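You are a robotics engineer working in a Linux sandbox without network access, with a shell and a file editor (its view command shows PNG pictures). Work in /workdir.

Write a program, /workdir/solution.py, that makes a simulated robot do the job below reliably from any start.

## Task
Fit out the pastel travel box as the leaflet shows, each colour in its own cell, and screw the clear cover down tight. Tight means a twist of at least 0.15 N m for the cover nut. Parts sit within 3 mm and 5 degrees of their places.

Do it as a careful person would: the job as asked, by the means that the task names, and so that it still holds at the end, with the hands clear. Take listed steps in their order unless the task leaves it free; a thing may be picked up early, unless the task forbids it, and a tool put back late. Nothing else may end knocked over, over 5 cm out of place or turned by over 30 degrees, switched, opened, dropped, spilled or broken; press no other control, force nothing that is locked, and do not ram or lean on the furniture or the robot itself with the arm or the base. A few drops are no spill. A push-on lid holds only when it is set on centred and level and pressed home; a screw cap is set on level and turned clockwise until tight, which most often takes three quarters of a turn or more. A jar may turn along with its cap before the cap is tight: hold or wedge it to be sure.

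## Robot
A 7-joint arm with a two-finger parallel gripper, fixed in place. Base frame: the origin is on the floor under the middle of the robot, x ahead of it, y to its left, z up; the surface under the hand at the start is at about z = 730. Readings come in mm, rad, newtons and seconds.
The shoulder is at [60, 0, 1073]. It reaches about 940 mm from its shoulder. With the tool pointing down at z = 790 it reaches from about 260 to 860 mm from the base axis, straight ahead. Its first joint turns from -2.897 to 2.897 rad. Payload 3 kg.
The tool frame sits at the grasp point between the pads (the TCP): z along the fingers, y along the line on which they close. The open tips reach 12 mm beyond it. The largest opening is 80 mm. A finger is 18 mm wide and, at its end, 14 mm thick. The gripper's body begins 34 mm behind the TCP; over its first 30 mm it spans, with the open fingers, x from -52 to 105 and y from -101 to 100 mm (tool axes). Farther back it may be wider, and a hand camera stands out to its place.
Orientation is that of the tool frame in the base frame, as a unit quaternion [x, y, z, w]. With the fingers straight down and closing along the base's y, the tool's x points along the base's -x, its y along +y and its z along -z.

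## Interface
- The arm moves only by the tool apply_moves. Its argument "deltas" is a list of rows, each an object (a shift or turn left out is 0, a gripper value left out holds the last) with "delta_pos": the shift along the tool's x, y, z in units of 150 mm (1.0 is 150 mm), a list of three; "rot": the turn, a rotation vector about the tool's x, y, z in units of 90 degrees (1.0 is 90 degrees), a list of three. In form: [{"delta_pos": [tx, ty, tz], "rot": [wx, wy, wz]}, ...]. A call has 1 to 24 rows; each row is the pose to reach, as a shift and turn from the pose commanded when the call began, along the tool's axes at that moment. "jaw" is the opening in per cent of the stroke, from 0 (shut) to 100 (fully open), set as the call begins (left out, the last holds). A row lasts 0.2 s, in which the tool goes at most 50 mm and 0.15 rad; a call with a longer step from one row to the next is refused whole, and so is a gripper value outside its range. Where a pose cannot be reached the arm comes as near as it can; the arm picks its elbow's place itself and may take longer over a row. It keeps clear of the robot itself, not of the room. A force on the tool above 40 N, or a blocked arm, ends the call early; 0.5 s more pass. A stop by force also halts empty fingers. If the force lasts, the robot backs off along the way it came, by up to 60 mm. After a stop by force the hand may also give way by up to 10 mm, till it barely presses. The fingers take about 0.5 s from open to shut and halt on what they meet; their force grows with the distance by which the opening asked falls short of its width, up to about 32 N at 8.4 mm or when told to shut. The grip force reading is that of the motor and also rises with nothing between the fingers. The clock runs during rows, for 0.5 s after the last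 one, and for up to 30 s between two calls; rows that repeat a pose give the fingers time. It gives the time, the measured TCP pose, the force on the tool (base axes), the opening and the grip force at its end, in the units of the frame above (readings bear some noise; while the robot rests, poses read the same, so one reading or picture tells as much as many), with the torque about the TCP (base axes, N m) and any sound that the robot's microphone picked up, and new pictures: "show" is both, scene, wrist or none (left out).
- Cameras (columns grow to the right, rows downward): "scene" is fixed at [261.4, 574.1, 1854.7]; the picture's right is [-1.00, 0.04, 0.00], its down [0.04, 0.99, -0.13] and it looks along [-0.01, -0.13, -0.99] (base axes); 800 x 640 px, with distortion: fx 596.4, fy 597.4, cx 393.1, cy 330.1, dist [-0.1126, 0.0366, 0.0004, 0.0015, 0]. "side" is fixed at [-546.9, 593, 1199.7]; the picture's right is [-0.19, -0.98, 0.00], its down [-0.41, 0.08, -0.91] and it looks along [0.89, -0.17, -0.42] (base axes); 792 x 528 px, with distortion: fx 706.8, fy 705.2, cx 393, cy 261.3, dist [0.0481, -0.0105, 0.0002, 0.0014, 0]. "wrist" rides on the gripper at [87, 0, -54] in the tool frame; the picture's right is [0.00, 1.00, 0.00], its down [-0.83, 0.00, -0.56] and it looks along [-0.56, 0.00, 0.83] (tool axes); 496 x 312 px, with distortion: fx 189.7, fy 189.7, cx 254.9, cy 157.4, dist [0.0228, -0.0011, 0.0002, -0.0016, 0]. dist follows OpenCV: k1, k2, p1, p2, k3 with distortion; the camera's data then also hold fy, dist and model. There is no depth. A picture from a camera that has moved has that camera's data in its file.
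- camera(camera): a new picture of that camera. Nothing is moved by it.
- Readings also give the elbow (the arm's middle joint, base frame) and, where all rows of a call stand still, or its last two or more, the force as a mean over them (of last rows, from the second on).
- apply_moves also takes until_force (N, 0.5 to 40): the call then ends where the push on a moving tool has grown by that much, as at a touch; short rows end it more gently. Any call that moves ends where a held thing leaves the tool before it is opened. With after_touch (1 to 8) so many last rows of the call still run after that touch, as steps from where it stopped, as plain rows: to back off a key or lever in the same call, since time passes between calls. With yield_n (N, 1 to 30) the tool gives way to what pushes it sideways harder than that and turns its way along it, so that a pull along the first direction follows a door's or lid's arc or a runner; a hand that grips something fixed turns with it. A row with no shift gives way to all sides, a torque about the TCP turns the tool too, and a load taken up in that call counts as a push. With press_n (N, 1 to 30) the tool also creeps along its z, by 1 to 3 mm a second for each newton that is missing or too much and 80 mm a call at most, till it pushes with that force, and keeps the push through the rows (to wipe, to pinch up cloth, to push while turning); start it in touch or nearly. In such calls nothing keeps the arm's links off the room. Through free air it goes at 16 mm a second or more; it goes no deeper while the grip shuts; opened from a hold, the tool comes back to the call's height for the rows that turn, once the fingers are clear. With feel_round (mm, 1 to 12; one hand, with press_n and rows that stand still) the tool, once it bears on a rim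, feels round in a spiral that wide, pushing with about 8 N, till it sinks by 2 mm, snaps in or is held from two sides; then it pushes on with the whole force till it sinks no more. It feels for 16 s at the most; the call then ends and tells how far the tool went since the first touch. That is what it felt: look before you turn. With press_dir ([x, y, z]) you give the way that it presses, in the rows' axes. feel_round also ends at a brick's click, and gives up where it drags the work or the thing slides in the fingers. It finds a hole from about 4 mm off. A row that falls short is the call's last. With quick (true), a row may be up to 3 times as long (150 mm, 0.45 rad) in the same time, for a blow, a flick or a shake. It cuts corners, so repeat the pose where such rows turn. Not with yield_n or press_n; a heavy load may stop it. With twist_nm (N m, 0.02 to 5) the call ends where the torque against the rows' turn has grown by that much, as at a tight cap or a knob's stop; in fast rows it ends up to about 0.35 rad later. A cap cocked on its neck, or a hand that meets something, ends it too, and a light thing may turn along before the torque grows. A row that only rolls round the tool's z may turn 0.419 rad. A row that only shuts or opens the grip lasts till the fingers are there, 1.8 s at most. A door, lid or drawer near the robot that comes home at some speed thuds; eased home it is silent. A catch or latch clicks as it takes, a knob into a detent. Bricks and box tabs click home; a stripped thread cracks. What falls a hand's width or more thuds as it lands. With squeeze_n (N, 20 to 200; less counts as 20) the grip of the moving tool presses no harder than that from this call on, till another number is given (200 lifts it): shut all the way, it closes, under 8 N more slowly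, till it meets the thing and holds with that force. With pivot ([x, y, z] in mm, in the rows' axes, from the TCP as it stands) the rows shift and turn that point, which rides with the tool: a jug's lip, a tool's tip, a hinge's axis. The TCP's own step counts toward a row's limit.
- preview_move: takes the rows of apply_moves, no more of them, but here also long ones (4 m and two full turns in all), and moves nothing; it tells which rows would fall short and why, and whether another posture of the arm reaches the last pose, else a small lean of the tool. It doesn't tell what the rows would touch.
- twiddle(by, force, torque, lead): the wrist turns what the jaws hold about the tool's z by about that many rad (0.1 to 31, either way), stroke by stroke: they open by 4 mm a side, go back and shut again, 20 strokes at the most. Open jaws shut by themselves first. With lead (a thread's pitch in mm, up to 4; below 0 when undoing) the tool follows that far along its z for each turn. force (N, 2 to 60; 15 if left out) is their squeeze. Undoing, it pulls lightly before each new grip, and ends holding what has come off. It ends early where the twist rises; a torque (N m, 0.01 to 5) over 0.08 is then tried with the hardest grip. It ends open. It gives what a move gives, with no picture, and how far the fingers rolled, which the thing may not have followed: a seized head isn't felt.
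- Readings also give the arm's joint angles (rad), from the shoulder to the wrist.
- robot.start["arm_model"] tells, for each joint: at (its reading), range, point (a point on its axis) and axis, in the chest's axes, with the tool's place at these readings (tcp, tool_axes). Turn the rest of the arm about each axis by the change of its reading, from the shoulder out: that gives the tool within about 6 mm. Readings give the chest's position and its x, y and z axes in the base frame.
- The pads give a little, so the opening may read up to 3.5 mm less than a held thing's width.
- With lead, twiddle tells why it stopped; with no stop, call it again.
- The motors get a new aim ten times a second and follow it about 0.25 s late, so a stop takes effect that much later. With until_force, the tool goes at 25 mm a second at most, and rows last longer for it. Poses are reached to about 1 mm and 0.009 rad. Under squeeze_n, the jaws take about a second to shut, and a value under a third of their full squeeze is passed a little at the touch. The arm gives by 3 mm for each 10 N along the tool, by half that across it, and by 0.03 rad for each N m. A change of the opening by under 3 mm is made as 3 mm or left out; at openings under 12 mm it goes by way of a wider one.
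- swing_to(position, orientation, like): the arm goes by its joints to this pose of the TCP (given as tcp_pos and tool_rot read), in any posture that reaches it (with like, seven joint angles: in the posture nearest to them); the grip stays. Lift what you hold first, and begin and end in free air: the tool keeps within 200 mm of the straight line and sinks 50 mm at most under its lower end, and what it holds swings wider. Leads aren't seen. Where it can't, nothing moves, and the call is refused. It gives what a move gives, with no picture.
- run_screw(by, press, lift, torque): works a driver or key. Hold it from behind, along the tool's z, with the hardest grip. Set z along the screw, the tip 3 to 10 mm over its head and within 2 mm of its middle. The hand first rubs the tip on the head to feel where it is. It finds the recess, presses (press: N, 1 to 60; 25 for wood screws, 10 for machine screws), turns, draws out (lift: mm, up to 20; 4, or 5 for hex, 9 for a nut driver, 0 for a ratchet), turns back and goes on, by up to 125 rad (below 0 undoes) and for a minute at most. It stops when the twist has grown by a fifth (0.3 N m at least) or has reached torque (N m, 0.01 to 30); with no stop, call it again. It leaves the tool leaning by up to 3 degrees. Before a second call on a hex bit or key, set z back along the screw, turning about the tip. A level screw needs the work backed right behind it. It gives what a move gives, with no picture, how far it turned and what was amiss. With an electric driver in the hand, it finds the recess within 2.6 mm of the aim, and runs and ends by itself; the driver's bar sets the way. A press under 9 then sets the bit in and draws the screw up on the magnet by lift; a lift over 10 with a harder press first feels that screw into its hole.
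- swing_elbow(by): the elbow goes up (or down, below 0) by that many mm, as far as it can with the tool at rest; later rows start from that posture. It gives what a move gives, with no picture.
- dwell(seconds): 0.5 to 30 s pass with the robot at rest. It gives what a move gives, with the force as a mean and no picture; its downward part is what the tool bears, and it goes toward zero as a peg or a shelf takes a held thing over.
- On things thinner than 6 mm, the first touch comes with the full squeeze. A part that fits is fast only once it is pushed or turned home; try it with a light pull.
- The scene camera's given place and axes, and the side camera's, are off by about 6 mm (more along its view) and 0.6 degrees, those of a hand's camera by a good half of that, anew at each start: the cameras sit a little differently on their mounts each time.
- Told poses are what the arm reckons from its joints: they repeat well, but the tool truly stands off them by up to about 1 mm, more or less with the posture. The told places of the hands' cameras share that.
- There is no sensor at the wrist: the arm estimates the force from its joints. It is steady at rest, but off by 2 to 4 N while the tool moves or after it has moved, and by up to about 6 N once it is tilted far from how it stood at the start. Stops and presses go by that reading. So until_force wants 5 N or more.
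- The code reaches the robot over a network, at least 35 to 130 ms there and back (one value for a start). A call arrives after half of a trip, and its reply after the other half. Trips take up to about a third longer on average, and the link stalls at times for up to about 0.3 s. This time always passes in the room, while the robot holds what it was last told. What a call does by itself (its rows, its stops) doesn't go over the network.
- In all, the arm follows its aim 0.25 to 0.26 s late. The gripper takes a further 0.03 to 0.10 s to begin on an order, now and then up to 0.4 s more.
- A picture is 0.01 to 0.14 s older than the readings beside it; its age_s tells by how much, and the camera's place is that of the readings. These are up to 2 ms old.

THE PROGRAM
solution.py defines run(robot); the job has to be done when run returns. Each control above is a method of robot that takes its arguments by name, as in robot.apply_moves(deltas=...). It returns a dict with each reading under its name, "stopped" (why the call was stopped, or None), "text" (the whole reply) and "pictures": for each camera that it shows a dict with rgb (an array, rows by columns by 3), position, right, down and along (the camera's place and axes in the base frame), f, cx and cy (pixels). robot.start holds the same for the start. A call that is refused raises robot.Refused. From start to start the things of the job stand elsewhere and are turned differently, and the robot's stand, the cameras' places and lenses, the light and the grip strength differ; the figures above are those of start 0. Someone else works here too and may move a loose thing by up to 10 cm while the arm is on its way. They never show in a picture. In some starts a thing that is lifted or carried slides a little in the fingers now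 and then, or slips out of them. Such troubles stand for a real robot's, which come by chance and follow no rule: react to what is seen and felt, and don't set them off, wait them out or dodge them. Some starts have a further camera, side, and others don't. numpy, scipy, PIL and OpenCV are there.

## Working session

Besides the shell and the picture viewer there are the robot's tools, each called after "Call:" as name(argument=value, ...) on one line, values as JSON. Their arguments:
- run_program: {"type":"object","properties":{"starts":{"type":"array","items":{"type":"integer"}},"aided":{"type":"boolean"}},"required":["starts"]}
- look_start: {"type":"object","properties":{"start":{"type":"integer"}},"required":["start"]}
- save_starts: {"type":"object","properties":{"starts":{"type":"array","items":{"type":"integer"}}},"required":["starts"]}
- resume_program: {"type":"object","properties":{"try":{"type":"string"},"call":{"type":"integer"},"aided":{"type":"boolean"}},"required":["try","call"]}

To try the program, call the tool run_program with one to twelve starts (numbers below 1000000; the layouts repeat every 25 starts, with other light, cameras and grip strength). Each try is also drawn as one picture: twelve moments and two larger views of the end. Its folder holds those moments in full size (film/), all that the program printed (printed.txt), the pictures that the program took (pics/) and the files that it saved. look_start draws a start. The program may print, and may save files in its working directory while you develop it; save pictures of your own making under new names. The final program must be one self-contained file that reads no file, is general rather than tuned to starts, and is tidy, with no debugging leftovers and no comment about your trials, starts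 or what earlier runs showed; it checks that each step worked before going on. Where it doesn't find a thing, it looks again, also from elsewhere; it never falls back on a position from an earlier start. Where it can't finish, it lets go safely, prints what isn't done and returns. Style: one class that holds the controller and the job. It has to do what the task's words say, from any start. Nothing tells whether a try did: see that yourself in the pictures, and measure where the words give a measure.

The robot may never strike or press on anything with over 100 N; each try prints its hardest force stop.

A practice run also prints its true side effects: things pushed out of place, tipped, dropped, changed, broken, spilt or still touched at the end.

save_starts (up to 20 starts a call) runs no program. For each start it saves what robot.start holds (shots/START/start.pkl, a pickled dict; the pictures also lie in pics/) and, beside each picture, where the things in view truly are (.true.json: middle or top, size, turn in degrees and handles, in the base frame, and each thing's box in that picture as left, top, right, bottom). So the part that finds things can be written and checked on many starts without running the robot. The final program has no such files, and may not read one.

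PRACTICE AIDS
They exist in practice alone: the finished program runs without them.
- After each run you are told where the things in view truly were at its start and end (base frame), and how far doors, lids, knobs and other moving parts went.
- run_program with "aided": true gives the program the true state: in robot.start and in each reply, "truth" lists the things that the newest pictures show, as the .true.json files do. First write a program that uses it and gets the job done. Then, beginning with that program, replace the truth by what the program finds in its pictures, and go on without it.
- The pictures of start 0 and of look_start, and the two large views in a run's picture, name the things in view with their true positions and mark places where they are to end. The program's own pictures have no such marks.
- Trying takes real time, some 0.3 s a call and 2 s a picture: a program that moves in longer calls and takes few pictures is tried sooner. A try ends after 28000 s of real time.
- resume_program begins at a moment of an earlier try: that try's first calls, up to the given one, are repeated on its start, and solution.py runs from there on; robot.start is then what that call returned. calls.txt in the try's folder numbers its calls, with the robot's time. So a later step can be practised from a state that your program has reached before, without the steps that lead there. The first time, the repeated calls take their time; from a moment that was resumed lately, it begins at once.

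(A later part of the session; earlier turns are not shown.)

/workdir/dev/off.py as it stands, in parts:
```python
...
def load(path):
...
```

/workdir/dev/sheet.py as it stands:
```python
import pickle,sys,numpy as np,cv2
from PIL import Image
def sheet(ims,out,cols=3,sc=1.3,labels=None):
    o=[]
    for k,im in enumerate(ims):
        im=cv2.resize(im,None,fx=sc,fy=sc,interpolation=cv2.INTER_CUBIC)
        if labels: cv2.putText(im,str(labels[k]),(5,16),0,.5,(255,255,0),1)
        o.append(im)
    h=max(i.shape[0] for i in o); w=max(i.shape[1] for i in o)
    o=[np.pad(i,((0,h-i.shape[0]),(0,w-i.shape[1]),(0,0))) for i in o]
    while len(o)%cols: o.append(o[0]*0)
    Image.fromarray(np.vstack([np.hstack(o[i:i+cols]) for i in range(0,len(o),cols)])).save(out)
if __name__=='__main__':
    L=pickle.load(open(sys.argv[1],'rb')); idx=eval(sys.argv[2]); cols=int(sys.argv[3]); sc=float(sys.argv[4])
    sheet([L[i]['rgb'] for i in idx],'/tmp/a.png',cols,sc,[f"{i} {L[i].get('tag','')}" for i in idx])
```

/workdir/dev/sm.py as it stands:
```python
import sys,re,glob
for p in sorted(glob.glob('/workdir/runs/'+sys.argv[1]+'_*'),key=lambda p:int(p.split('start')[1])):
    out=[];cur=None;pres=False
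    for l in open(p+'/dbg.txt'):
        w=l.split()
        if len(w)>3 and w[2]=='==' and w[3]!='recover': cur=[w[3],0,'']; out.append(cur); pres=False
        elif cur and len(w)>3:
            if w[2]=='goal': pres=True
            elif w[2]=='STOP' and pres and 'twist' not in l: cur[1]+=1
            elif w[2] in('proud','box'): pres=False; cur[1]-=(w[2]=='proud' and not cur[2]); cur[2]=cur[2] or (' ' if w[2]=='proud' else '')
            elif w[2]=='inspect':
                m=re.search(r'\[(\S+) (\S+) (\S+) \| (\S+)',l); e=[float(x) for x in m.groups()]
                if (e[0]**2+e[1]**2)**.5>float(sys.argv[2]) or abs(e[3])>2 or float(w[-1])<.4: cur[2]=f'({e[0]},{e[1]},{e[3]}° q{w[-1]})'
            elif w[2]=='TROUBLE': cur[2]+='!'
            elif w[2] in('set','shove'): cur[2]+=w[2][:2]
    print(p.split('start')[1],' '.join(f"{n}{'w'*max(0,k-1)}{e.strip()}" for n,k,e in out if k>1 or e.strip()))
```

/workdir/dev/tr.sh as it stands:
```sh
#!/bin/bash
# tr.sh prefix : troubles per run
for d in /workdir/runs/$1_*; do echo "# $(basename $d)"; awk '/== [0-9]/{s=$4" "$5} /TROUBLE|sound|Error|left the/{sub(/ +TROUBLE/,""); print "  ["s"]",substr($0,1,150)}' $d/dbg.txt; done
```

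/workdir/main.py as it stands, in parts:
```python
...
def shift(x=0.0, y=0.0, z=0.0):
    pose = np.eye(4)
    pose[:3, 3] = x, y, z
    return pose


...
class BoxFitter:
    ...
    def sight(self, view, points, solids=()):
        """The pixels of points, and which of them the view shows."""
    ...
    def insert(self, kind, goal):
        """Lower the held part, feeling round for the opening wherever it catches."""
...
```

Call:
run_program(starts=[9,10,11,12,13,14,15,16,17,18,19,20], aided=true)

```text
start 9: the program ran to its end; ended at 1294 s after 646 calls; force stops 0; side effects: none; picture: runs/031_start9/film.png
truly, at the start (base frame, mm): pastel travel box middle [442.0, 446.0, 764.0], turned -45.0 degrees; short divider middle [391.0, 678.0, 747.0], turned -45.0 degrees; short divider middle [499.0, 570.0, 747.0], turned -45.0 degrees; short divider middle [606.0, 462.0, 747.0], turned -45.0 degrees; long divider middle [306.0, 334.0, 747.0], turned 129.0 degrees; long divider middle [365.0, 369.0, 747.0], turned -45.0 degrees; jumbo pastel middle [71.0, 764.0, 739.0], turned 91.0 degrees; jumbo pastel middle [134.0, 551.0, 748.0], turned 11.0 degrees; jumbo pastel middle [286.0, 588.0, 748.0], turned -51.0 degrees; jumbo pastel middle [86.0, 592.0, 748.0], turned 13.0 degrees; jumbo pastel middle [157.0, 708.0, 748.0], turned -24.0 degrees; jumbo pastel middle [218.0, 820.0, 748.0], turned -14.0 degrees; jumbo pastel middle [35.0, 705.0, 739.0], turned -1.0 degrees; jumbo pastel middle [382.0, 768.0, 748.0], turned -56.0 degrees; jumbo pastel middle [214.0, 539.0, 748.0], turned 50.0 degrees; jumbo pastel middle [285.0, 707.0, 748.0], turned -41.0 degrees
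truly, at the end (base frame, mm): pastel travel box middle [443.0, 446.0, 764.0], turned -45.0 degrees; short divider middle [391.0, 678.0, 747.0], turned -45.0 degrees; short divider middle [405.0, 498.0, 755.0], turned 45.0 degrees; short divider middle [488.0, 440.0, 761.0], turned 4.0 degrees; long divider middle [306.0, 334.0, 747.0], turned 129.0 degrees; long divider middle [365.0, 369.0, 747.0], turned -45.0 degrees; jumbo pastel middle [71.0, 764.0, 739.0], turned 91.0 degrees; jumbo pastel middle [134.0, 551.0, 748.0], turned 11.0 degrees; jumbo pastel middle [286.0, 588.0, 748.0], turned -51.0 degrees; jumbo pastel middle [86.0, 592.0, 748.0], turned 13.0 degrees; jumbo pastel middle [157.0, 708.0, 748.0], turned -24.0 degrees; jumbo pastel middle [218.0, 821.0, 748.0], turned -14.0 degrees; jumbo pastel middle [35.0, 705.0, 739.0], turned -1.0 degrees; jumbo pastel middle [382.0, 768.0, 748.0], turned -56.0 degrees; jumbo pastel middle [214.0, 539.0, 748.0], turned 50.0 degrees; jumbo pastel middle [285.0, 707.0, 748.0], turned -41.0 degrees
Stopped: there is no good grip on the short divider. Not done: short divider, short divider, long divider, long divider, yellow pastel, orange pastel, red pastel, pink pastel, green pastel, teal pastel, blue pastel, purple pastel, white pastel, grey pastel, brown pastel, black pastel, cover, nut, nut
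done 1 real 1525

start 10: the program ran to its end; ended at 999 s after 539 calls; force stops 0; side effects: none; picture: runs/031_start10/film.png
truly, at the start (base frame, mm): pastel travel box middle [577.0, 70.0, 764.0], turned -90.0 degrees; short divider middle [716.0, 367.0, 747.0], turned -137.0 degrees; short divider middle [705.0, 118.0, 747.0], turned -90.0 degrees; short divider middle [705.0, -34.0, 747.0], turned -90.0 degrees; long divider middle [432.0, 70.0, 747.0], turned -90.0 degrees; long divider middle [468.0, 70.0, 747.0], turned -90.0 degrees; jumbo pastel middle [504.0, 449.0, 748.0], turned -32.0 degrees; jumbo pastel middle [493.0, 307.0, 748.0], turned 66.0 degrees; jumbo pastel middle [505.0, 517.0, 739.0], turned -173.0 degrees; jumbo pastel middle [415.0, 243.0, 748.0], turned -162.0 degrees; jumbo pastel middle [561.0, 262.0, 748.0], turned 5.0 degrees; jumbo pastel middle [627.0, 363.0, 748.0], turned -93.0 degrees; jumbo pastel middle [528.0, 576.0, 739.0], turned 73.0 degrees; jumbo pastel middle [627.0, 281.0, 748.0], turned -94.0 degrees; jumbo pastel middle [612.0, 452.0, 748.0], turned 30.0 degrees; jumbo pastel middle [677.0, 450.0, 748.0], turned -59.0 degrees
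truly, at the end (base frame, mm): pastel travel box middle [577.0, 71.0, 764.0], turned -90.0 degrees; short divider middle [587.0, 7.0, 755.0], turned -180.0 degrees; short divider middle [586.0, 71.0, 755.0], turned -180.0 degrees; short divider middle [586.0, 135.0, 755.0], turned 0.0 degrees; long divider middle [568.0, 71.0, 755.0], turned -90.0 degrees; long divider middle [605.0, 71.0, 755.0], turned -90.0 degrees; jumbo pastel middle [624.0, 168.0, 756.0], turned -89.0 degrees; jumbo pastel middle [625.0, 103.0, 756.0], turned 90.0 degrees; jumbo pastel middle [624.0, 39.0, 756.0], turned 90.0 degrees; jumbo pastel middle [625.0, -24.0, 756.0], turned 90.0 degrees; jumbo pastel middle [586.0, 167.0, 756.0], turned -89.0 degrees; jumbo pastel middle [586.0, 102.0, 756.0], turned -90.0 degrees; jumbo pastel middle [587.0, 40.0, 756.0], turned 90.0 degrees; jumbo pastel middle [587.0, -25.0, 756.0], turned -90.0 degrees; jumbo pastel middle [548.0, 167.0, 756.0], turned 90.0 degrees; jumbo pastel middle [548.0, 103.0, 756.0], turned -90.0 degrees
The box is fitted out and both nuts are tight.
done 20 real 1164

start 11: the program ran to its end; ended at 1094 s after 570 calls; force stops 0; side effects: none; picture: runs/031_start11/film.png
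truly, at the start (base frame, mm): pastel travel box middle [594.0, 15.0, 764.0], turned -89.0 degrees; short divider middle [696.0, 130.0, 747.0], turned -82.0 degrees; short divider middle [721.0, 64.0, 747.0], turned -89.0 degrees; short divider middle [723.0, -88.0, 747.0], turned -89.0 degrees; long divider middle [449.0, 13.0, 747.0], turned -89.0 degrees; long divider middle [485.0, 13.0, 747.0], turned -89.0 degrees; jumbo pastel middle [581.0, 307.0, 748.0], turned -90.0 degrees; jumbo pastel middle [603.0, 414.0, 748.0], turned -24.0 degrees; jumbo pastel middle [531.0, 286.0, 748.0], turned -154.0 degrees; jumbo pastel middle [449.0, 346.0, 748.0], turned -58.0 degrees; jumbo pastel middle [446.0, 241.0, 748.0], turned 89.0 degrees; jumbo pastel middle [733.0, 320.0, 748.0], turned -139.0 degrees; jumbo pastel middle [451.0, 507.0, 739.0], turned 178.0 degrees; jumbo pastel middle [667.0, 315.0, 748.0], turned -160.0 degrees; jumbo pastel middle [522.0, 225.0, 748.0], turned -85.0 degrees; jumbo pastel middle [692.0, 245.0, 748.0], turned -34.0 degrees
truly, at the end (base frame, mm): pastel travel box middle [572.0, 15.0, 764.0], turned -90.0 degrees; short divider middle [582.0, -49.0, 755.0], turned -180.0 degrees; short divider middle [581.0, 79.0, 755.0], turned 0.0 degrees; short divider middle [581.0, 15.0, 755.0], turned 0.0 degrees; long divider middle [562.0, 15.0, 755.0], turned -90.0 degrees; long divider middle [600.0, 16.0, 755.0], turned -90.0 degrees; jumbo pastel middle [619.0, 111.0, 756.0], turned -89.0 degrees; jumbo pastel middle [619.0, 47.0, 756.0], turned -90.0 degrees; jumbo pastel middle [619.0, -16.0, 756.0], turned 90.0 degrees; jumbo pastel middle [619.0, -80.0, 756.0], turned -90.0 degrees; jumbo pastel middle [581.0, 111.0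, 756.0], turned 90.0 degrees; jumbo pastel middle [581.0, 46.0, 756.0], turned -90.0 degrees; jumbo pastel middle [581.0, -16.0, 756.0], turned 90.0 degrees; jumbo pastel middle [581.0, -80.0, 756.0], turned 90.0 degrees; jumbo pastel middle [543.0, 109.0, 756.0], turned -90.0 degrees; jumbo pastel middle [543.0, 48.0, 756.0], turned -90.0 degrees
The box is fitted out and both nuts are tight.
done 20 real 1317

start 12: the program ran to its end; ended at 1843 s after 1039 calls; force stops 0; side effects: none; picture: runs/031_start12/film.png
truly, at the start (base frame, mm): pastel travel box middle [465.0, 422.0, 764.0], turned -45.0 degrees; short divider middle [400.0, 763.0, 747.0], turned -94.0 degrees; short divider middle [521.0, 547.0, 747.0], turned -45.0 degrees; short divider middle [629.0, 439.0, 747.0], turned -45.0 degrees; long divider middle [392.0, 265.0, 747.0], turned 123.0 degrees; long divider middle [387.0, 345.0, 747.0], turned -45.0 degrees; jumbo pastel middle [268.0, 414.0, 748.0], turned -48.0 degrees; jumbo pastel middle [130.0, 794.0, 739.0], turned -49.0 degrees; jumbo pastel middle [333.0, 595.0, 748.0], turned -113.0 degrees; jumbo pastel middle [204.0, 555.0, 748.0], turned 15.0 degrees; jumbo pastel middle [134.0, 525.0, 748.0], turned 176.0 degrees; jumbo pastel middle [363.0, 663.0, 748.0], turned 104.0 degrees; jumbo pastel middle [212.0, 730.0, 748.0], turned -129.0 degrees; jumbo pastel middle [281.0, 762.0, 748.0], turned -144.0 degrees; jumbo pastel middle [49.0, 710.0, 739.0], turned -176.0 degrees; jumbo pastel middle [229.0, 820.0, 739.0], turned -123.0 degrees
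truly, at the end (base frame, mm): pastel travel box middle [462.0, 425.0, 764.0], turned -45.0 degrees; short divider middle [514.0, 386.0, 755.0], turned -135.0 degrees; short divider middle [469.0, 432.0, 755.0], turned -135.0 degrees; short divider middle [424.0, 478.0, 755.0], turned 44.0 degrees; long divider middle [455.0, 419.0, 755.0], turned 135.0 degrees; long divider middle [482.0, 445.0, 755.0], turned -45.0 degrees; jumbo pastel middle [429.0, 526.0, 756.0], turned -45.0 degrees; jumbo pastel middle [475.0, 481.0, 756.0], turned -45.0 degrees; jumbo pastel middle [518.0, 436.0, 756.0], turned 135.0 degrees; jumbo pastel middle [562.0, 391.0, 756.0], turned -45.0 degrees; jumbo pastel middle [402.0, 500.0, 756.0], turned 135.0 degrees; jumbo pastel middle [447.0, 454.0, 756.0], turned 135.0 degrees; jumbo pastel middle [490.0, 410.0, 756.0], turned 135.0 degrees; jumbo pastel middle [536.0, 363.0, 756.0], turned 135.0 degrees; jumbo pastel middle [374.0, 473.0, 756.0], turned 135.0 degrees; jumbo pastel middle [420.0, 428.0, 756.0], turned 135.0 degrees
Stopped: the way was cut short (stopped in row 2: the held thing left the tool; the commanded pose is now the measured one). Not done: nut
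done 19 real 2154

start 13: the program ran to its end; ended at 1123 s after 580 calls; force stops 0; side effects: none; picture: runs/031_start13/film.png
truly, at the start (base frame, mm): pastel travel box middle [538.0, 472.0, 764.0], turned -44.0 degrees; short divider middle [388.0, 748.0, 747.0], turned -48.0 degrees; short divider middle [594.0, 596.0, 747.0], turned -44.0 degrees; short divider middle [702.0, 490.0, 747.0], turned -44.0 degrees; long divider middle [452.0, 333.0, 747.0], turned -50.0 degrees; long divider middle [462.0, 393.0, 747.0], turned -44.0 degrees; jumbo pastel middle [198.0, 705.0, 748.0], turned 171.0 degrees; jumbo pastel middle [260.0, 566.0, 748.0], turned -146.0 degrees; jumbo pastel middle [346.0, 643.0, 748.0], turned -73.0 degrees; jumbo pastel middle [191.0, 564.0, 748.0], turned -45.0 degrees; jumbo pastel middle [223.0, 617.0, 748.0], turned 46.0 degrees; jumbo pastel middle [429.0, 762.0, 748.0], turned -59.0 degrees; jumbo pastel middle [289.0, 704.0, 748.0], turned 133.0 degrees; jumbo pastel middle [423.0, 655.0, 748.0], turned -49.0 degrees; jumbo pastel middle [339.0, 569.0, 748.0], turned -40.0 degrees; jumbo pastel middle [272.0, 806.0, 747.0], turned 77.0 degrees
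truly, at the end (base frame, mm): pastel travel box middle [539.0, 473.0, 764.0], turned -45.0 degrees; short divider middle [591.0, 436.0, 755.0], turned -135.0 degrees; short divider middle [545.0, 480.0, 755.0], turned -135.0 degrees; short divider middle [500.0, 525.0, 755.0], turned 46.0 degrees; long divider middle [532.0, 467.0, 755.0], turned -45.0 degrees; long divider middle [559.0, 494.0, 755.0], turned -44.0 degrees; jumbo pastel middle [504.0, 575.0, 756.0], turned 136.0 degrees; jumbo pastel middle [548.0, 531.0, 756.0], turned 136.0 degrees; jumbo pastel middle [594.0, 486.0, 756.0], turned -45.0 degrees; jumbo pastel middle [641.0, 441.0, 756.0], turned -45.0 degrees; jumbo pastel middle [476.0, 548.0, 756.0], turned -44.0 degrees; jumbo pastel middle [523.0, 502.0, 756.0], turned -45.0 degrees; jumbo pastel middle [569.0, 457.0, 756.0], turned 136.0 degrees; jumbo pastel middle [615.0, 412.0, 756.0], turned -46.0 degrees; jumbo pastel middle [450.0, 521.0, 756.0], turned -45.0 degrees; jumbo pastel middle [494.0, 477.0, 756.0], turned -45.0 degrees
The box is fitted out and both nuts are tight.
done 20 real 1254

start 14: the program ran to its end; ended at 1080 s after 578 calls; force stops 0; side effects: none; picture: runs/031_start14/film.png
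truly, at the start (base frame, mm): pastel travel box middle [359.0, 458.0, 764.0], turned -45.0 degrees; short divider middle [274.0, 794.0, 747.0], turned 47.0 degrees; short divider middle [448.0, 513.0, 747.0], turned -40.0 degrees; short divider middle [523.0, 474.0, 747.0], turned -45.0 degrees; long divider middle [256.0, 355.0, 747.0], turned -45.0 degrees; long divider middle [281.0, 380.0, 747.0], turned -45.0 degrees; jumbo pastel middle [156.0, 675.0, 748.0], turned 42.0 degrees; jumbo pastel middle [5.0, 598.0, 748.0], turned -36.0 degrees; jumbo pastel middle [112.0, 598.0, 748.0], turned 36.0 degrees; jumbo pastel middle [-33.0, 750.0, 739.0], turned 135.0 degrees; jumbo pastel middle [71.0, 547.0, 748.0], turned -150.0 degrees; jumbo pastel middle [220.0, 721.0, 748.0], turned -33.0 degrees; jumbo pastel middle [50.0, 836.0, 739.0], turned 12.0 degrees; jumbo pastel middle [245.0, 642.0, 748.0], turned -49.0 degrees; jumbo pastel middle [160.0, 557.0, 748.0], turned -41.0 degrees; jumbo pastel middle [153.0, 803.0, 748.0], turned 0.0 degrees
truly, at the end (base frame, mm): pastel travel box middle [349.0, 436.0, 764.0], turned -46.0 degrees; short divider middle [401.0, 397.0, 755.0], turned 44.0 degrees; short divider middle [356.0, 442.0, 755.0], turned 44.0 degrees; short divider middle [311.0, 488.0, 755.0], turned 44.0 degrees; long divider middle [342.0, 430.0, 755.0], turned -46.0 degrees; long divider middle [369.0, 456.0, 755.0], turned -46.0 degrees; jumbo pastel middle [316.0, 539.0, 756.0], turned 135.0 degrees; jumbo pastel middle [361.0, 491.0, 756.0], turned -46.0 degrees; jumbo pastel middle [404.0, 446.0, 756.0], turned -46.0 degrees; jumbo pastel middle [450.0, 400.0, 756.0], turned 134.0 degrees; jumbo pastel middle [289.0, 511.0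, 756.0], turned -45.0 degrees; jumbo pastel middle [334.0, 465.0, 756.0], turned -46.0 degrees; jumbo pastel middle [378.0, 420.0, 756.0], turned -46.0 degrees; jumbo pastel middle [423.0, 373.0, 756.0], turned -46.0 degrees; jumbo pastel middle [261.0, 485.0, 756.0], turned -46.0 degrees; jumbo pastel middle [306.0, 439.0, 756.0], turned -46.0 degrees
The box is fitted out and both nuts are tight.
done 20 real 1303

start 15: the program ran to its end; ended at 1104 s after 581 calls; force stops 0; side effects: none; picture: runs/031_start15/film.png
truly, at the start (base frame, mm): pastel travel box middle [465.0, 352.0, 764.0], turned -45.0 degrees; short divider middle [414.0, 583.0, 747.0], turned -45.0 degrees; short divider middle [521.0, 476.0, 747.0], turned -45.0 degrees; short divider middle [629.0, 368.0, 747.0], turned -45.0 degrees; long divider middle [362.0, 249.0, 747.0], turned -45.0 degrees; long divider middle [387.0, 274.0, 747.0], turned -45.0 degrees; jumbo pastel middle [229.0, 618.0, 748.0], turned 6.0 degrees; jumbo pastel middle [154.0, 660.0, 745.0], turned 165.0 degrees; jumbo pastel middle [308.0, 494.0, 748.0], turned -51.0 degrees; jumbo pastel middle [58.0, 700.0, 739.0], turned 115.0 degrees; jumbo pastel middle [57.0, 605.0, 739.0], turned 173.0 degrees; jumbo pastel middle [329.0, 698.0, 748.0], turned 60.0 degrees; jumbo pastel middle [138.0, 506.0, 748.0], turned -79.0 degrees; jumbo pastel middle [339.0, 578.0, 748.0], turned 166.0 degrees; jumbo pastel middle [258.0, 456.0, 748.0], turned -35.0 degrees; jumbo pastel middle [279.0, 726.0, 748.0], turned -28.0 degrees
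truly, at the end (base frame, mm): pastel travel box middle [464.0, 347.0, 764.0], turned -46.0 degrees; short divider middle [426.0, 400.0, 755.0], turned -136.0 degrees; short divider middle [515.0, 309.0, 755.0], turned -136.0 degrees; short divider middle [471.0, 355.0, 755.0], turned 44.0 degrees; long divider middle [457.0, 341.0, 755.0], turned -46.0 degrees; long divider middle [485.0, 368.0, 755.0], turned -46.0 degrees; jumbo pastel middle [430.0, 450.0, 756.0], turned -46.0 degrees; jumbo pastel middle [476.0, 403.0, 756.0], turned 134.0 degrees; jumbo pastel middle [521.0, 357.0, 756.0], turned -46.0 degrees; jumbo pastel middle [565.0, 312.0, 756.0], turned 134.0 degrees; jumbo pastel middle [404.0, 423.0, 756.0], turned 134.0 degrees; jumbo pastel middle [448.0, 377.0, 756.0], turned -46.0 degrees; jumbo pastel middle [493.0, 331.0, 756.0], turned -46.0 degrees; jumbo pastel middle [538.0, 285.0, 756.0], turned 134.0 degrees; jumbo pastel middle [377.0, 396.0, 756.0], turned -46.0 degrees; jumbo pastel middle [421.0, 350.0, 756.0], turned -45.0 degrees
The box is fitted out and both nuts are tight.
done 20 real 1289

start 16: the program ran to its end; ended at 1059 s after 552 calls; force stops 0; side effects: none; picture: runs/031_start16/film.png
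truly, at the start (base frame, mm): pastel travel box middle [579.0, 18.0, 764.0], turned -90.0 degrees; short divider middle [708.0, 217.0, 747.0], turned -90.0 degrees; short divider middle [707.0, 65.0, 747.0], turned -90.0 degrees; short divider middle [707.0, -87.0, 747.0], turned -90.0 degrees; long divider middle [434.0, 18.0, 747.0], turned -90.0 degrees; long divider middle [470.0, 18.0, 747.0], turned -90.0 degrees; jumbo pastel middle [617.0, 302.0, 748.0], turned -31.0 degrees; jumbo pastel middle [461.0, 248.0, 748.0], turned 178.0 degrees; jumbo pastel middle [570.0, 229.0, 748.0], turned -96.0 degrees; jumbo pastel middle [479.0, 408.0, 748.0], turned -129.0 degrees; jumbo pastel middle [610.0, 398.0, 748.0], turned -136.0 degrees; jumbo pastel middle [704.0, 496.0, 739.0], turned 34.0 degrees; jumbo pastel middle [513.0, 521.0, 739.0], turned 40.0 degrees; jumbo pastel middle [673.0, 217.0, 748.0], turned -67.0 degrees; jumbo pastel middle [544.0, 403.0, 748.0], turned -67.0 degrees; jumbo pastel middle [693.0, 404.0, 748.0], turned -168.0 degrees
truly, at the end (base frame, mm): pastel travel box middle [578.0, 15.0, 764.0], turned -91.0 degrees; short divider middle [588.0, 14.0, 755.0], turned 179.0 degrees; short divider middle [589.0, 79.0, 755.0], turned -1.0 degrees; short divider middle [586.0, -49.0, 755.0], turned -1.0 degrees; long divider middle [569.0, 15.0, 755.0], turned -91.0 degrees; long divider middle [607.0, 14.0, 755.0], turned -91.0 degrees; jumbo pastel middle [627.0, 110.0, 756.0], turned -91.0 degrees; jumbo pastel middle [627.0, 46.0, 756.0], turned 89.0 degrees; jumbo pastel middle [626.0, -18.0, 756.0], turned -91.0 degrees; jumbo pastel middle [624.0, -82.0, 756.0], turned 89.0 degrees; jumbo pastel middle [589.0, 110.0,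 756.0], turned -91.0 degrees; jumbo pastel middle [588.0, 46.0, 756.0], turned 89.0 degrees; jumbo pastel middle [588.0, -18.0, 756.0], turned -91.0 degrees; jumbo pastel middle [586.0, -82.0, 756.0], turned -91.0 degrees; jumbo pastel middle [552.0, 111.0, 756.0], turned -90.0 degrees; jumbo pastel middle [551.0, 48.0, 756.0], turned 89.0 degrees
The box is fitted out and both nuts are tight.
done 20 real 1239

start 17: the program ran to its end; ended at 1299 s after 893 calls; force stops 0; side effects: none; picture: runs/031_start17/film.png
truly, at the start (base frame, mm): pastel travel box middle [535.0, 422.0, 764.0], turned -45.0 degrees; short divider middle [244.0, 815.0, 738.0], turned -118.0 degrees; short divider middle [592.0, 547.0, 747.0], turned -45.0 degrees; short divider middle [699.0, 439.0, 747.0], turned -45.0 degrees; long divider middle [433.0, 320.0, 747.0], turned -45.0 degrees; long divider middle [458.0, 345.0, 747.0], turned -45.0 degrees; jumbo pastel middle [321.0, 622.0, 748.0], turned -46.0 degrees; jumbo pastel middle [313.0, 484.0, 748.0], turned -58.0 degrees; jumbo pastel middle [421.0, 593.0, 748.0], turned 1.0 degrees; jumbo pastel middle [221.0, 565.0, 748.0], turned 68.0 degrees; jumbo pastel middle [298.0, 713.0, 748.0], turned 117.0 degrees; jumbo pastel middle [487.0, 640.0, 748.0], turned 145.0 degrees; jumbo pastel middle [224.0, 701.0, 748.0], turned -54.0 degrees; jumbo pastel middle [382.0, 776.0, 748.0], turned 51.0 degrees; jumbo pastel middle [337.0, 522.0, 748.0], turned -41.0 degrees; jumbo pastel middle [453.0, 749.0, 748.0], turned 6.0 degrees
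truly, at the end (base frame, mm): pastel travel box middle [536.0, 424.0, 764.0], turned -45.0 degrees; short divider middle [589.0, 386.0, 755.0], turned -135.0 degrees; short divider middle [543.0, 430.0, 755.0], turned -135.0 degrees; short divider middle [498.0, 476.0, 755.0], turned 45.0 degrees; long divider middle [530.0, 417.0, 755.0], turned -45.0 degrees; long divider middle [556.0, 444.0, 755.0], turned -45.0 degrees; jumbo pastel middle [502.0, 525.0, 756.0], turned -45.0 degrees; jumbo pastel middle [547.0, 480.0, 756.0], turned -45.0 degrees; jumbo pastel middle [592.0, 435.0, 756.0], turned -45.0 degrees; jumbo pastel middle [639.0, 391.0, 756.0], turned -44.0 degrees; jumbo pastel middle [475.0, 498.0, 756.0], turned 135.0 degrees; jumbo pastel middle [521.0, 453.0, 756.0], turned 135.0 degrees; jumbo pastel middle [566.0, 407.0, 756.0], turned -45.0 degrees; jumbo pastel middle [611.0, 363.0, 756.0], turned -45.0 degrees; jumbo pastel middle [448.0, 471.0, 756.0], turned -45.0 degrees; jumbo pastel middle [494.0, 425.0, 756.0], turned -45.0 degrees
Stopped: the hand cannot get at the nut. Not done: nut, nut
done 18 real 1409

start 18: the program ran to its end; ended at 1182 s after 610 calls; force stops 0; side effects: none; picture: runs/031_start18/film.png
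truly, at the start (base frame, mm): pastel travel box middle [543.0, -72.0, 764.0], turned -90.0 degrees; short divider middle [642.0, 208.0, 747.0], turned 0.0 degrees; short divider middle [671.0, -23.0, 747.0], turned -90.0 degrees; short divider middle [672.0, -175.0, 747.0], turned -90.0 degrees; long divider middle [398.0, -73.0, 747.0], turned -90.0 degrees; long divider middle [434.0, -73.0, 747.0], turned -90.0 degrees; jumbo pastel middle [531.0, 221.0, 748.0], turned -90.0 degrees; jumbo pastel middle [505.0, 300.0, 748.0], turned 37.0 degrees; jumbo pastel middle [367.0, 147.0, 748.0], turned -90.0 degrees; jumbo pastel middle [399.0, 287.0, 748.0], turned 147.0 degrees; jumbo pastel middle [575.0, 297.0, 748.0], turned 101.0 degrees; jumbo pastel middle [653.0, 371.0, 739.0], turned -172.0 degrees; jumbo pastel middle [389.0, 465.0, 739.0], turned -91.0 degrees; jumbo pastel middle [591.0, 139.0, 748.0], turned -94.0 degrees; jumbo pastel middle [565.0, 422.0, 739.0], turned 87.0 degrees; jumbo pastel middle [653.0, 279.0, 748.0], turned -159.0 degrees
truly, at the end (base frame, mm): pastel travel box middle [540.0, -73.0, 764.0], turned -90.0 degrees; short divider middle [551.0, -136.0, 755.0], turned 0.0 degrees; short divider middle [550.0, -9.0, 755.0], turned 0.0 degrees; short divider middle [551.0, -72.0, 755.0], turned 0.0 degrees; long divider middle [531.0, -73.0, 755.0], turned -90.0 degrees; long divider middle [569.0, -73.0, 755.0], turned -90.0 degrees; jumbo pastel middle [590.0, 22.0, 756.0], turned -91.0 degrees; jumbo pastel middle [589.0, -41.0, 756.0], turned -90.0 degrees; jumbo pastel middle [589.0, -106.0, 756.0], turned -90.0 degrees; jumbo pastel middle [589.0, -170.0, 756.0], turned 90.0 degrees; jumbo pastel middle [552.0, 22.0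, 756.0], turned 90.0 degrees; jumbo pastel middle [552.0, -40.0, 756.0], turned 90.0 degrees; jumbo pastel middle [552.0, -105.0, 756.0], turned -91.0 degrees; jumbo pastel middle [551.0, -169.0, 756.0], turned -90.0 degrees; jumbo pastel middle [515.0, 23.0, 756.0], turned 89.0 degrees; jumbo pastel middle [515.0, -40.0, 756.0], turned 89.0 degrees
The box is fitted out and both nuts are tight.
done 20 real 1293

start 19: the program ran to its end; ended at 1026 s after 551 calls; force stops 0; side effects: none; picture: runs/031_start19/film.png
truly, at the start (base frame, mm): pastel travel box middle [577.0, 120.0, 764.0], turned -90.0 degrees; short divider middle [694.0, 392.0, 747.0], turned -120.0 degrees; short divider middle [705.0, 168.0, 747.0], turned -90.0 degrees; short divider middle [705.0, 16.0, 747.0], turned -90.0 degrees; long divider middle [432.0, 120.0, 747.0], turned -90.0 degrees; long divider middle [468.0, 120.0, 747.0], turned -90.0 degrees; jumbo pastel middle [463.0, 479.0, 748.0], turned 87.0 degrees; jumbo pastel middle [502.0, 356.0, 748.0], turned 36.0 degrees; jumbo pastel middle [569.0, 359.0, 748.0], turned -123.0 degrees; jumbo pastel middle [415.0, 511.0, 748.0], turned -122.0 degrees; jumbo pastel middle [577.0, 429.0, 748.0], turned 61.0 degrees; jumbo pastel middle [686.0, 493.0, 748.0], turned 171.0 degrees; jumbo pastel middle [488.0, 599.0, 739.0], turned -91.0 degrees; jumbo pastel middle [670.0, 572.0, 739.0], turned -18.0 degrees; jumbo pastel middle [622.0, 612.0, 739.0], turned -139.0 degrees; jumbo pastel middle [743.0, 470.0, 748.0], turned 73.0 degrees
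truly, at the end (base frame, mm): pastel travel box middle [574.0, 119.0, 764.0], turned -90.0 degrees; short divider middle [584.0, 55.0, 755.0], turned 180.0 degrees; short divider middle [585.0, 183.0, 755.0], turned 0.0 degrees; short divider middle [584.0, 119.0, 755.0], turned 0.0 degrees; long divider middle [565.0, 119.0, 755.0], turned -90.0 degrees; long divider middle [603.0, 119.0, 755.0], turned -90.0 degrees; jumbo pastel middle [623.0, 214.0, 756.0], turned 90.0 degrees; jumbo pastel middle [622.0, 151.0, 756.0], turned 90.0 degrees; jumbo pastel middle [622.0, 86.0, 756.0], turned -90.0 degrees; jumbo pastel middle [622.0, 22.0, 756.0], turned -89.0 degrees; jumbo pastel middle [585.0, 215.0, 756.0], turned 90.0 degrees; jumbo pastel middle [584.0, 151.0, 756.0], turned 90.0 degrees; jumbo pastel middle [584.0, 86.0, 756.0], turned -90.0 degrees; jumbo pastel middle [584.0, 22.0, 756.0], turned -90.0 degrees; jumbo pastel middle [547.0, 215.0, 756.0], turned -91.0 degrees; jumbo pastel middle [547.0, 150.0, 756.0], turned 90.0 degrees
The box is fitted out and both nuts are tight.
done 20 real 1175

start 20: the program ran to its end; ended at 1083 s after 586 calls; force stops 0; side effects: none; picture: runs/031_start20/film.png
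truly, at the start (base frame, mm): pastel travel box middle [499.0, 362.0, 764.0], turned -48.0 degrees; short divider middle [365.0, 747.0, 747.0], turned -177.0 degrees; short divider middle [576.0, 422.0, 747.0], turned 134.0 degrees; short divider middle [663.0, 371.0, 747.0], turned -48.0 degrees; long divider middle [391.0, 265.0, 747.0], turned -48.0 degrees; long divider middle [418.0, 289.0, 747.0], turned -48.0 degrees; jumbo pastel middle [158.0, 483.0, 748.0], turned -46.0 degrees; jumbo pastel middle [50.0, 599.0, 739.0], turned -158.0 degrees; jumbo pastel middle [369.0, 501.0, 748.0], turned -126.0 degrees; jumbo pastel middle [210.0, 676.0, 747.0], turned -45.0 degrees; jumbo pastel middle [206.0, 492.0, 748.0], turned -51.0 degrees; jumbo pastel middle [339.0, 613.0, 748.0], turned -51.0 degrees; jumbo pastel middle [215.0, 603.0, 748.0], turned 161.0 degrees; jumbo pastel middle [454.0, 597.0, 748.0], turned 92.0 degrees; jumbo pastel middle [311.0, 526.0, 748.0], turned 39.0 degrees; jumbo pastel middle [442.0, 684.0, 748.0], turned 120.0 degrees
truly, at the end (base frame, mm): pastel travel box middle [489.0, 344.0, 764.0], turned -48.0 degrees; short divider middle [539.0, 303.0, 755.0], turned -138.0 degrees; short divider middle [496.0, 350.0, 755.0], turned -138.0 degrees; short divider middle [454.0, 398.0, 755.0], turned 42.0 degrees; long divider middle [482.0, 338.0, 755.0], turned -48.0 degrees; long divider middle [510.0, 363.0, 755.0], turned -48.0 degrees; jumbo pastel middle [461.0, 447.0, 756.0], turned -49.0 degrees; jumbo pastel middle [502.0, 399.0, 756.0], turned 132.0 degrees; jumbo pastel middle [547.0, 352.0, 756.0], turned 132.0 degrees; jumbo pastel middle [589.0, 304.0, 756.0], turned -49.0 degrees; jumbo pastel middle [432.0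, 422.0, 756.0], turned -48.0 degrees; jumbo pastel middle [475.0, 374.0, 756.0], turned -48.0 degrees; jumbo pastel middle [518.0, 327.0, 756.0], turned 132.0 degrees; jumbo pastel middle [560.0, 279.0, 756.0], turned -48.0 degrees; jumbo pastel middle [403.0, 398.0, 756.0], turned -48.0 degrees; jumbo pastel middle [446.0, 350.0, 756.0], turned 132.0 degrees
The box is fitted out and both nuts are tight.
done 20 real 1244
```

```bash
cd /workdir && dev/tr.sh 031 | sed 's/stopped in row//; s/; the commanded.*//' | cut -c1-135; python dev/sm.py 031 1.8
```

```text
# 031_start10
# 031_start11
# 031_start12
  [19 nut]  513  883.1    STOP [433.2 33.7 54.2 | -179.7 p10.0 r0.2] F [-1.4  1.2 -0.1] w 0.0  2: the held thing left the tool
  [19 nut]  513  883.1 the way was cut short ( 2: the held thing left the tool
  [19 nut]  623 1094.8 there is no good grip on the nut
  [19 nut]  731 1296.9 there is no good grip on the nut
  [19 nut]  840 1498.2 there is no good grip on the nut
  [19 nut]  948 1693.5 there is no good grip on the nut
  [19 nut] 1037 1839.7    STOP [436.3 47.8 52.2 | -131.8 p2.3 r10.6] F [-2.6  1.3 -1.1] w 0.0  2: the held thing left the tool
  [19 nut] 1037 1839.7 the way was cut short ( 2: the held thing left the tool
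# 031_start13
# 031_start14
# 031_start15
# 031_start16
# 031_start17
  [18 nut]  512  702.5 the hand cannot get at the nut
  [18 nut]  586  811.8 the hand cannot get at the nut
  [18 nut]  695 1004.2 there is no good grip on the nut
  [18 nut]  750 1080.9 the hand cannot get at the nut
  [18 nut]  807 1158.1 the hand cannot get at the nut
  [18 nut]  891 1295.3 the hand cannot get at the nut
# 031_start18
# 031_start19
# 031_start20
# 031_start9
  [1 short]  110  201.6    STOP [14.0 6.1 102.1 | 76.8 p2.6 r-0.8] F [-0.1  2.4 -2.4] w 0.0  12: the held thing left the tool
  [1 short]  110  201.6 the way was cut short ( 12: the held thing left the tool
  [1 short]  220  428.8 there is no good grip on the short divider
  [1 short]  325  640.9 there is no good grip on the short divider
  [1 short]  431  857.5 there is no good grip on the short divider
  [1 short]  537 1073.3 there is no good grip on the short divider
  [1 short]  644 1290.8 there is no good grip on the short divider
9 0w 1! 1sesesese! 1sesesese! 1sesesese! 1sesesese! 1sesesese!
10 8(-0.9,-1.8,-0.2° q0.54)
11 0w 2w 10se 13(-2.5,-0.2,0.1° q0.59)
12 12(-2.1,0.3,0.1° q0.66) 19se! 19sesesese! 19sesesese! 19sesesese! 19sesesese! 19sesese!
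13 10se 14se 17w
14 3w 5(2.0,-0.3,-0.5° q0.68) 11se 14se
15 3w 15(4.5,0.8,-0.3° q0.82) 19sese
16 9(1.9,0.1,-0.2° q0.69) 11(2.6,0.3,0.2° q0.78)
17 2w 3w 8(-2.4,-0.3,0.4° q0.56) 10se 12(-2.1,-0.2,0.1° q0.6) 14(-1.5,-5.9,0.2° q0.65) 17w 18! 18se! 18sesesese! 18! 18! 18sese!
18 5(1.8,0.8,0.9° q0.62) 10(-2.4,0.2,-0.1° q0.78) 14(-4.5,5.0,-0.3° q0.6) 15(-4.6,0.5,-0.3° q0.76)
19 12se 14(1.2,-0.6,-0.1° q0.33)
20 12se 14se
```

```bash
cd /workdir && f(){ awk -v a=$2 -v b=$3 '$1>=a&&$1<=b' runs/$1/dbg.txt | sed 's/stopped in row \([0-9]*\): the force on the tool changed.*/row \1/; s/^\(.\{5\}\).\{7\}/\1/' | grep -v " box \| STOP.*row [0-9]*$\|^.\{5\}     [a-z ]* 0\.[0-9]* \[" | cut -c1-135; }; f 031_start9 98 200; echo; f 031_start12 480 590; echo; f 031_start17 505 640
```

```text
  98    inspect 34 [0.1 0.4 0.0 | -0.0 p-0.0 r0.0] 0.69
  98  == 1 short divider real 264
 101    locate [35]  [103.7 118.3 8.2 | 0.2 p-0.0 r0.0] 0.62
 103    locate [36]  [103.7 118.3 8.0 | 0.2 p0.0 r0.0] 0.56
 105    locate [36, 37]  [104.0 117.9 8.2 | 0.1 p-0.0 r0.1] 0.5
 109    take [93.7 111.7 20.0 | 0.2 p0.0 r-18.0] gap 1.5 cost 4.6 direct True t 9.7 w 3.5 [9.8 -0.0 12.8 | 0.0 p0.0 r-0.0]
 110    STOP [14.0 6.1 102.1 | 76.8 p2.6 r-0.8] F [-0.1  2.4 -2.4] w 0.0 stopped in row 12: the held thing left the tool; the commanded
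 110    TROUBLE the way was cut short (stopped in row 12: the held thing left the tool; the commanded pose is now the measured one)
 110  == recover
 116  regain 38 [-0.3 -0.3 0.0 | 0.0 p0.0 r0.0]
 166  survey 19 to pic 62
 166  == 1 short divider real 441
 168    locate [63]  [47.4 14.8 23.5 | 54.1 p11.4 r86.4] 0.57
 170    locate [63, 64]  [47.4 14.9 23.1 | 54.2 p10.9 r86.1] 0.57
 174    take [46.8 13.0 32.3 | -125.9 p-11.4 r3.6] gap 8.1 cost 4.2 direct False t 2.7 w 15.0 [0.5 0.0 9.2 | 180.0 p0.0 r-90.0]
 174    set down [47.4 14.9 23.1 | 54.2 p10.9 r86.1]
 181    locate [65]  [47.6 16.3 23.4 | 54.1 p11.5 r85.2] 0.56
 183    locate [65, 66]  [47.5 16.5 23.3 | 54.1 p11.2 r84.1] 0.56
 187    take [47.1 14.4 32.2 | -125.9 p-11.5 r4.8] gap 7.4 cost 4.2 direct False t 3.7 w 14.7 [-0.3 0.0 9.2 | 180.0 p0.0 r-90.0]
 187    set down [47.5 16.5 23.3 | 54.1 p11.2 r84.1]
 194    locate [67]  [46.3 16.8 23.5 | 53.9 p11.4 r83.9] 0.57
 196    locate [67, 68]  [46.1 16.9 23.4 | 53.9 p11.3 r83.5] 0.56
 200    take [46.0 14.8 32.3 | -126.1 p-11.4 r6.1] gap 7.0 cost 4.2 direct False t 3.3 w 15.0 [0.2 0.0 8.4 | 180.0 p0.0 r-90.0]
 200    set down [46.1 16.9 23.4 | 53.9 p11.3 r83.5]

 486    note [144.2 0.2 52.2 | 127.6 p0.6 r-0.2] F [ 0.4  1.  -0.1] w 37.4   17.977
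 493    STOP [144.3 0.7 50.1 | 175.5 p-0.2 r-0.4] F [-0.3 -0.1  0. ] w 37.4 the twist at the wrist rose to the torque asked for  1.745
 500    STOP [144.5 1.0 50.9 | -97.4 p-0.2 r-0.1] F [-1.   0.7 -0.5] w 37.4 the twist at the wrist rose to the torque asked for  0.855
 503    inspect 132 [0.2 0.1 -0.3 | 0.1 p-0.0 r-0.0] 0.62
 503  == 19 nut real 1028
 506    locate [133]  [428.4 29.9 2.8 | 0.1 p-50.3 r0.3] 0.58
 508    locate [133, 134]  [428.6 29.9 2.5 | -0.1 p-50.0 r0.4] 0.5
 512    take [430.0 29.8 14.2 | 179.9 p10.3 r0.2] gap 3.3 cost 7.8 direct False t 0.8 w 23.4 [-0.3 0.0 11.4 | 180.0 p40.0 r0.0]
 512    set down [428.6 29.9 2.5 | -0.1 p-50.0 r0.4]
 513    STOP [433.2 33.7 54.2 | -179.7 p10.0 r0.2] F [-1.4  1.2 -0.1] w 0.0 stopped in row 2: the held thing left the tool; the command
 513    TROUBLE the way was cut short (stopped in row 2: the held thing left the tool; the commanded pose is now the measured one)
 513  == recover
 517  settle [-3.5 53.4 179.5 | -90.0 p20.0 r0.0] [ 2.5  0.5 -1. ] [ 0.   0.3 -0.4] [ 0.7  0.7  0.1  1.4 -0.1  1.4  0.1]
 518  regain 135 [-0.2 -0.3 0.0 | 0.2 p0.0 r0.0]
 568  survey 1 to pic 159
 568  == 19 nut real 1134
 571    locate [160]  [430.5 29.8 1.9 | -1.6 p-49.2 r2.3] 0.57
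 573    locate [160, 161]  [430.9 29.7 1.1 | -2.1 p-49.1 r1.9] 0.61
 577    take [430.0 31.1 13.4 | 170.2 p-1.0 r-6.1] gap 2.1 cost 9.7 direct False t 0.3 w 23.4 [-0.3 -0.0 12.0 | 164.7 p49.0 r-11.7]
 577    set down [430.9 29.7 1.1 | -2.1 p-49.1 r1.9]
 584    locate [162]  [430.9 28.6 0.5 | -2.0 p-47.0 r6.6] 0.59
 586    locate [162, 163]  [430.3 28.8 2.1 | -1.8 p-48.3 r7.3] 0.47
 590    take [432.0 28.9 11.9 | 166.0 p7.3 r-2.9] gap 1.4 cost 10.1 direct False t 0.6 w 23.4 [-0.7 0.0 11.3 | 167.0 p39.3 r-8.3]
 590    set down [430.3 28.8 2.1 | -1.8 p-48.3 r7.3]

 510    inspect 128 [-0.1 1.0 0.3 | -0.0 p-0.0 r0.0] 0.73
 510  == 18 nut real 787
 512    locate [129]  [429.0 -28.1 2.0 | -41.5 p-62.4 r-7.1] 0.67
 512    no grasp [429.0 -28.1 2.0 | -41.5 p-62.4 r-7.1] 0.4
 512    take [428.8 -29.8 15.1 | -23.8 p-3.7 r-3.7] gap 0.7 cost 12.4 direct False t 0.4 w 39.5 
 512    TROUBLE the hand cannot get at the nut
 512  == recover
 517  regain 130 [-0.1 -0.4 0.0 | 0.0 p0.0 r0.0]
 569  survey 2 to pic 154
 569  == 18 nut real 856
 571    locate [155]  [429.2 -28.9 5.0 | -47.3 p-64.0 r-16.5] 0.56
 573    locate [155, 156]  [429.0 -28.8 3.7 | -43.7 p-60.2 r-12.7] 0.59
 575    locate [155, 157]  [429.0 -28.8 3.7 | -42.9 p-60.0 r-12.3] 0.61
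 579    take [428.5 -29.1 15.3 | -27.8 p-1.0 r-2.5] gap 1.8 cost 10.7 direct False t 0.3 w 23.6 [0.9 0.0 11.5 | 19.4 p58.5 r16.7]
 579    set down [429.0 -28.8 3.7 | -42.9 p-60.0 r-12.3]
 586    locate [158]  [429.1 -27.9 2.5 | -42.7 p-61.0 r-11.2] 0.67
 586    no grasp [429.1 -27.9 2.5 | -42.7 p-61.0 r-11.2] 0.4
 586    take [428.4 -29.1 15.4 | -27.3 p-0.7 r-2.6] gap 1.8 cost 10.7 direct False t 0.4 w 40.3 
 586    TROUBLE the hand cannot get at the nut
 586  == recover
 590  regain 159 [0.2 0.4 0.0 | -0.0 p0.0 r0.0]
 640  survey 2 to pic 183
 640  == 18 nut real 958
```

```bash
cd /workdir && python - <<'E'
import sys; sys.path.insert(0,'dev')
from off import *
ims=[]
for run,idx,c in (('031_start12',[133,134,129,130],None),('031_start17',[129,155,156,157],None)):
    f,V=load(run)
    for i in idx:
        v=V[i]; P=f.bench@shift(429,30 if '12' in run else -28,2)
        if i in(129,130) and '12' in run: P=v.l['box']@shift(144,0,45)
        px=f.sight(v,P[:3,3][None])[0][0].astype(int); r=34
        im=np.pad(v.rgb,((r,r),(r,r),(0,0)))[px[1]:px[1]+2*r,px[0]:px[0]+2*r]; ims.append(im)
sheet(ims,'/tmp/a.png',4,3.6)
E
```

```text
(no output)
```

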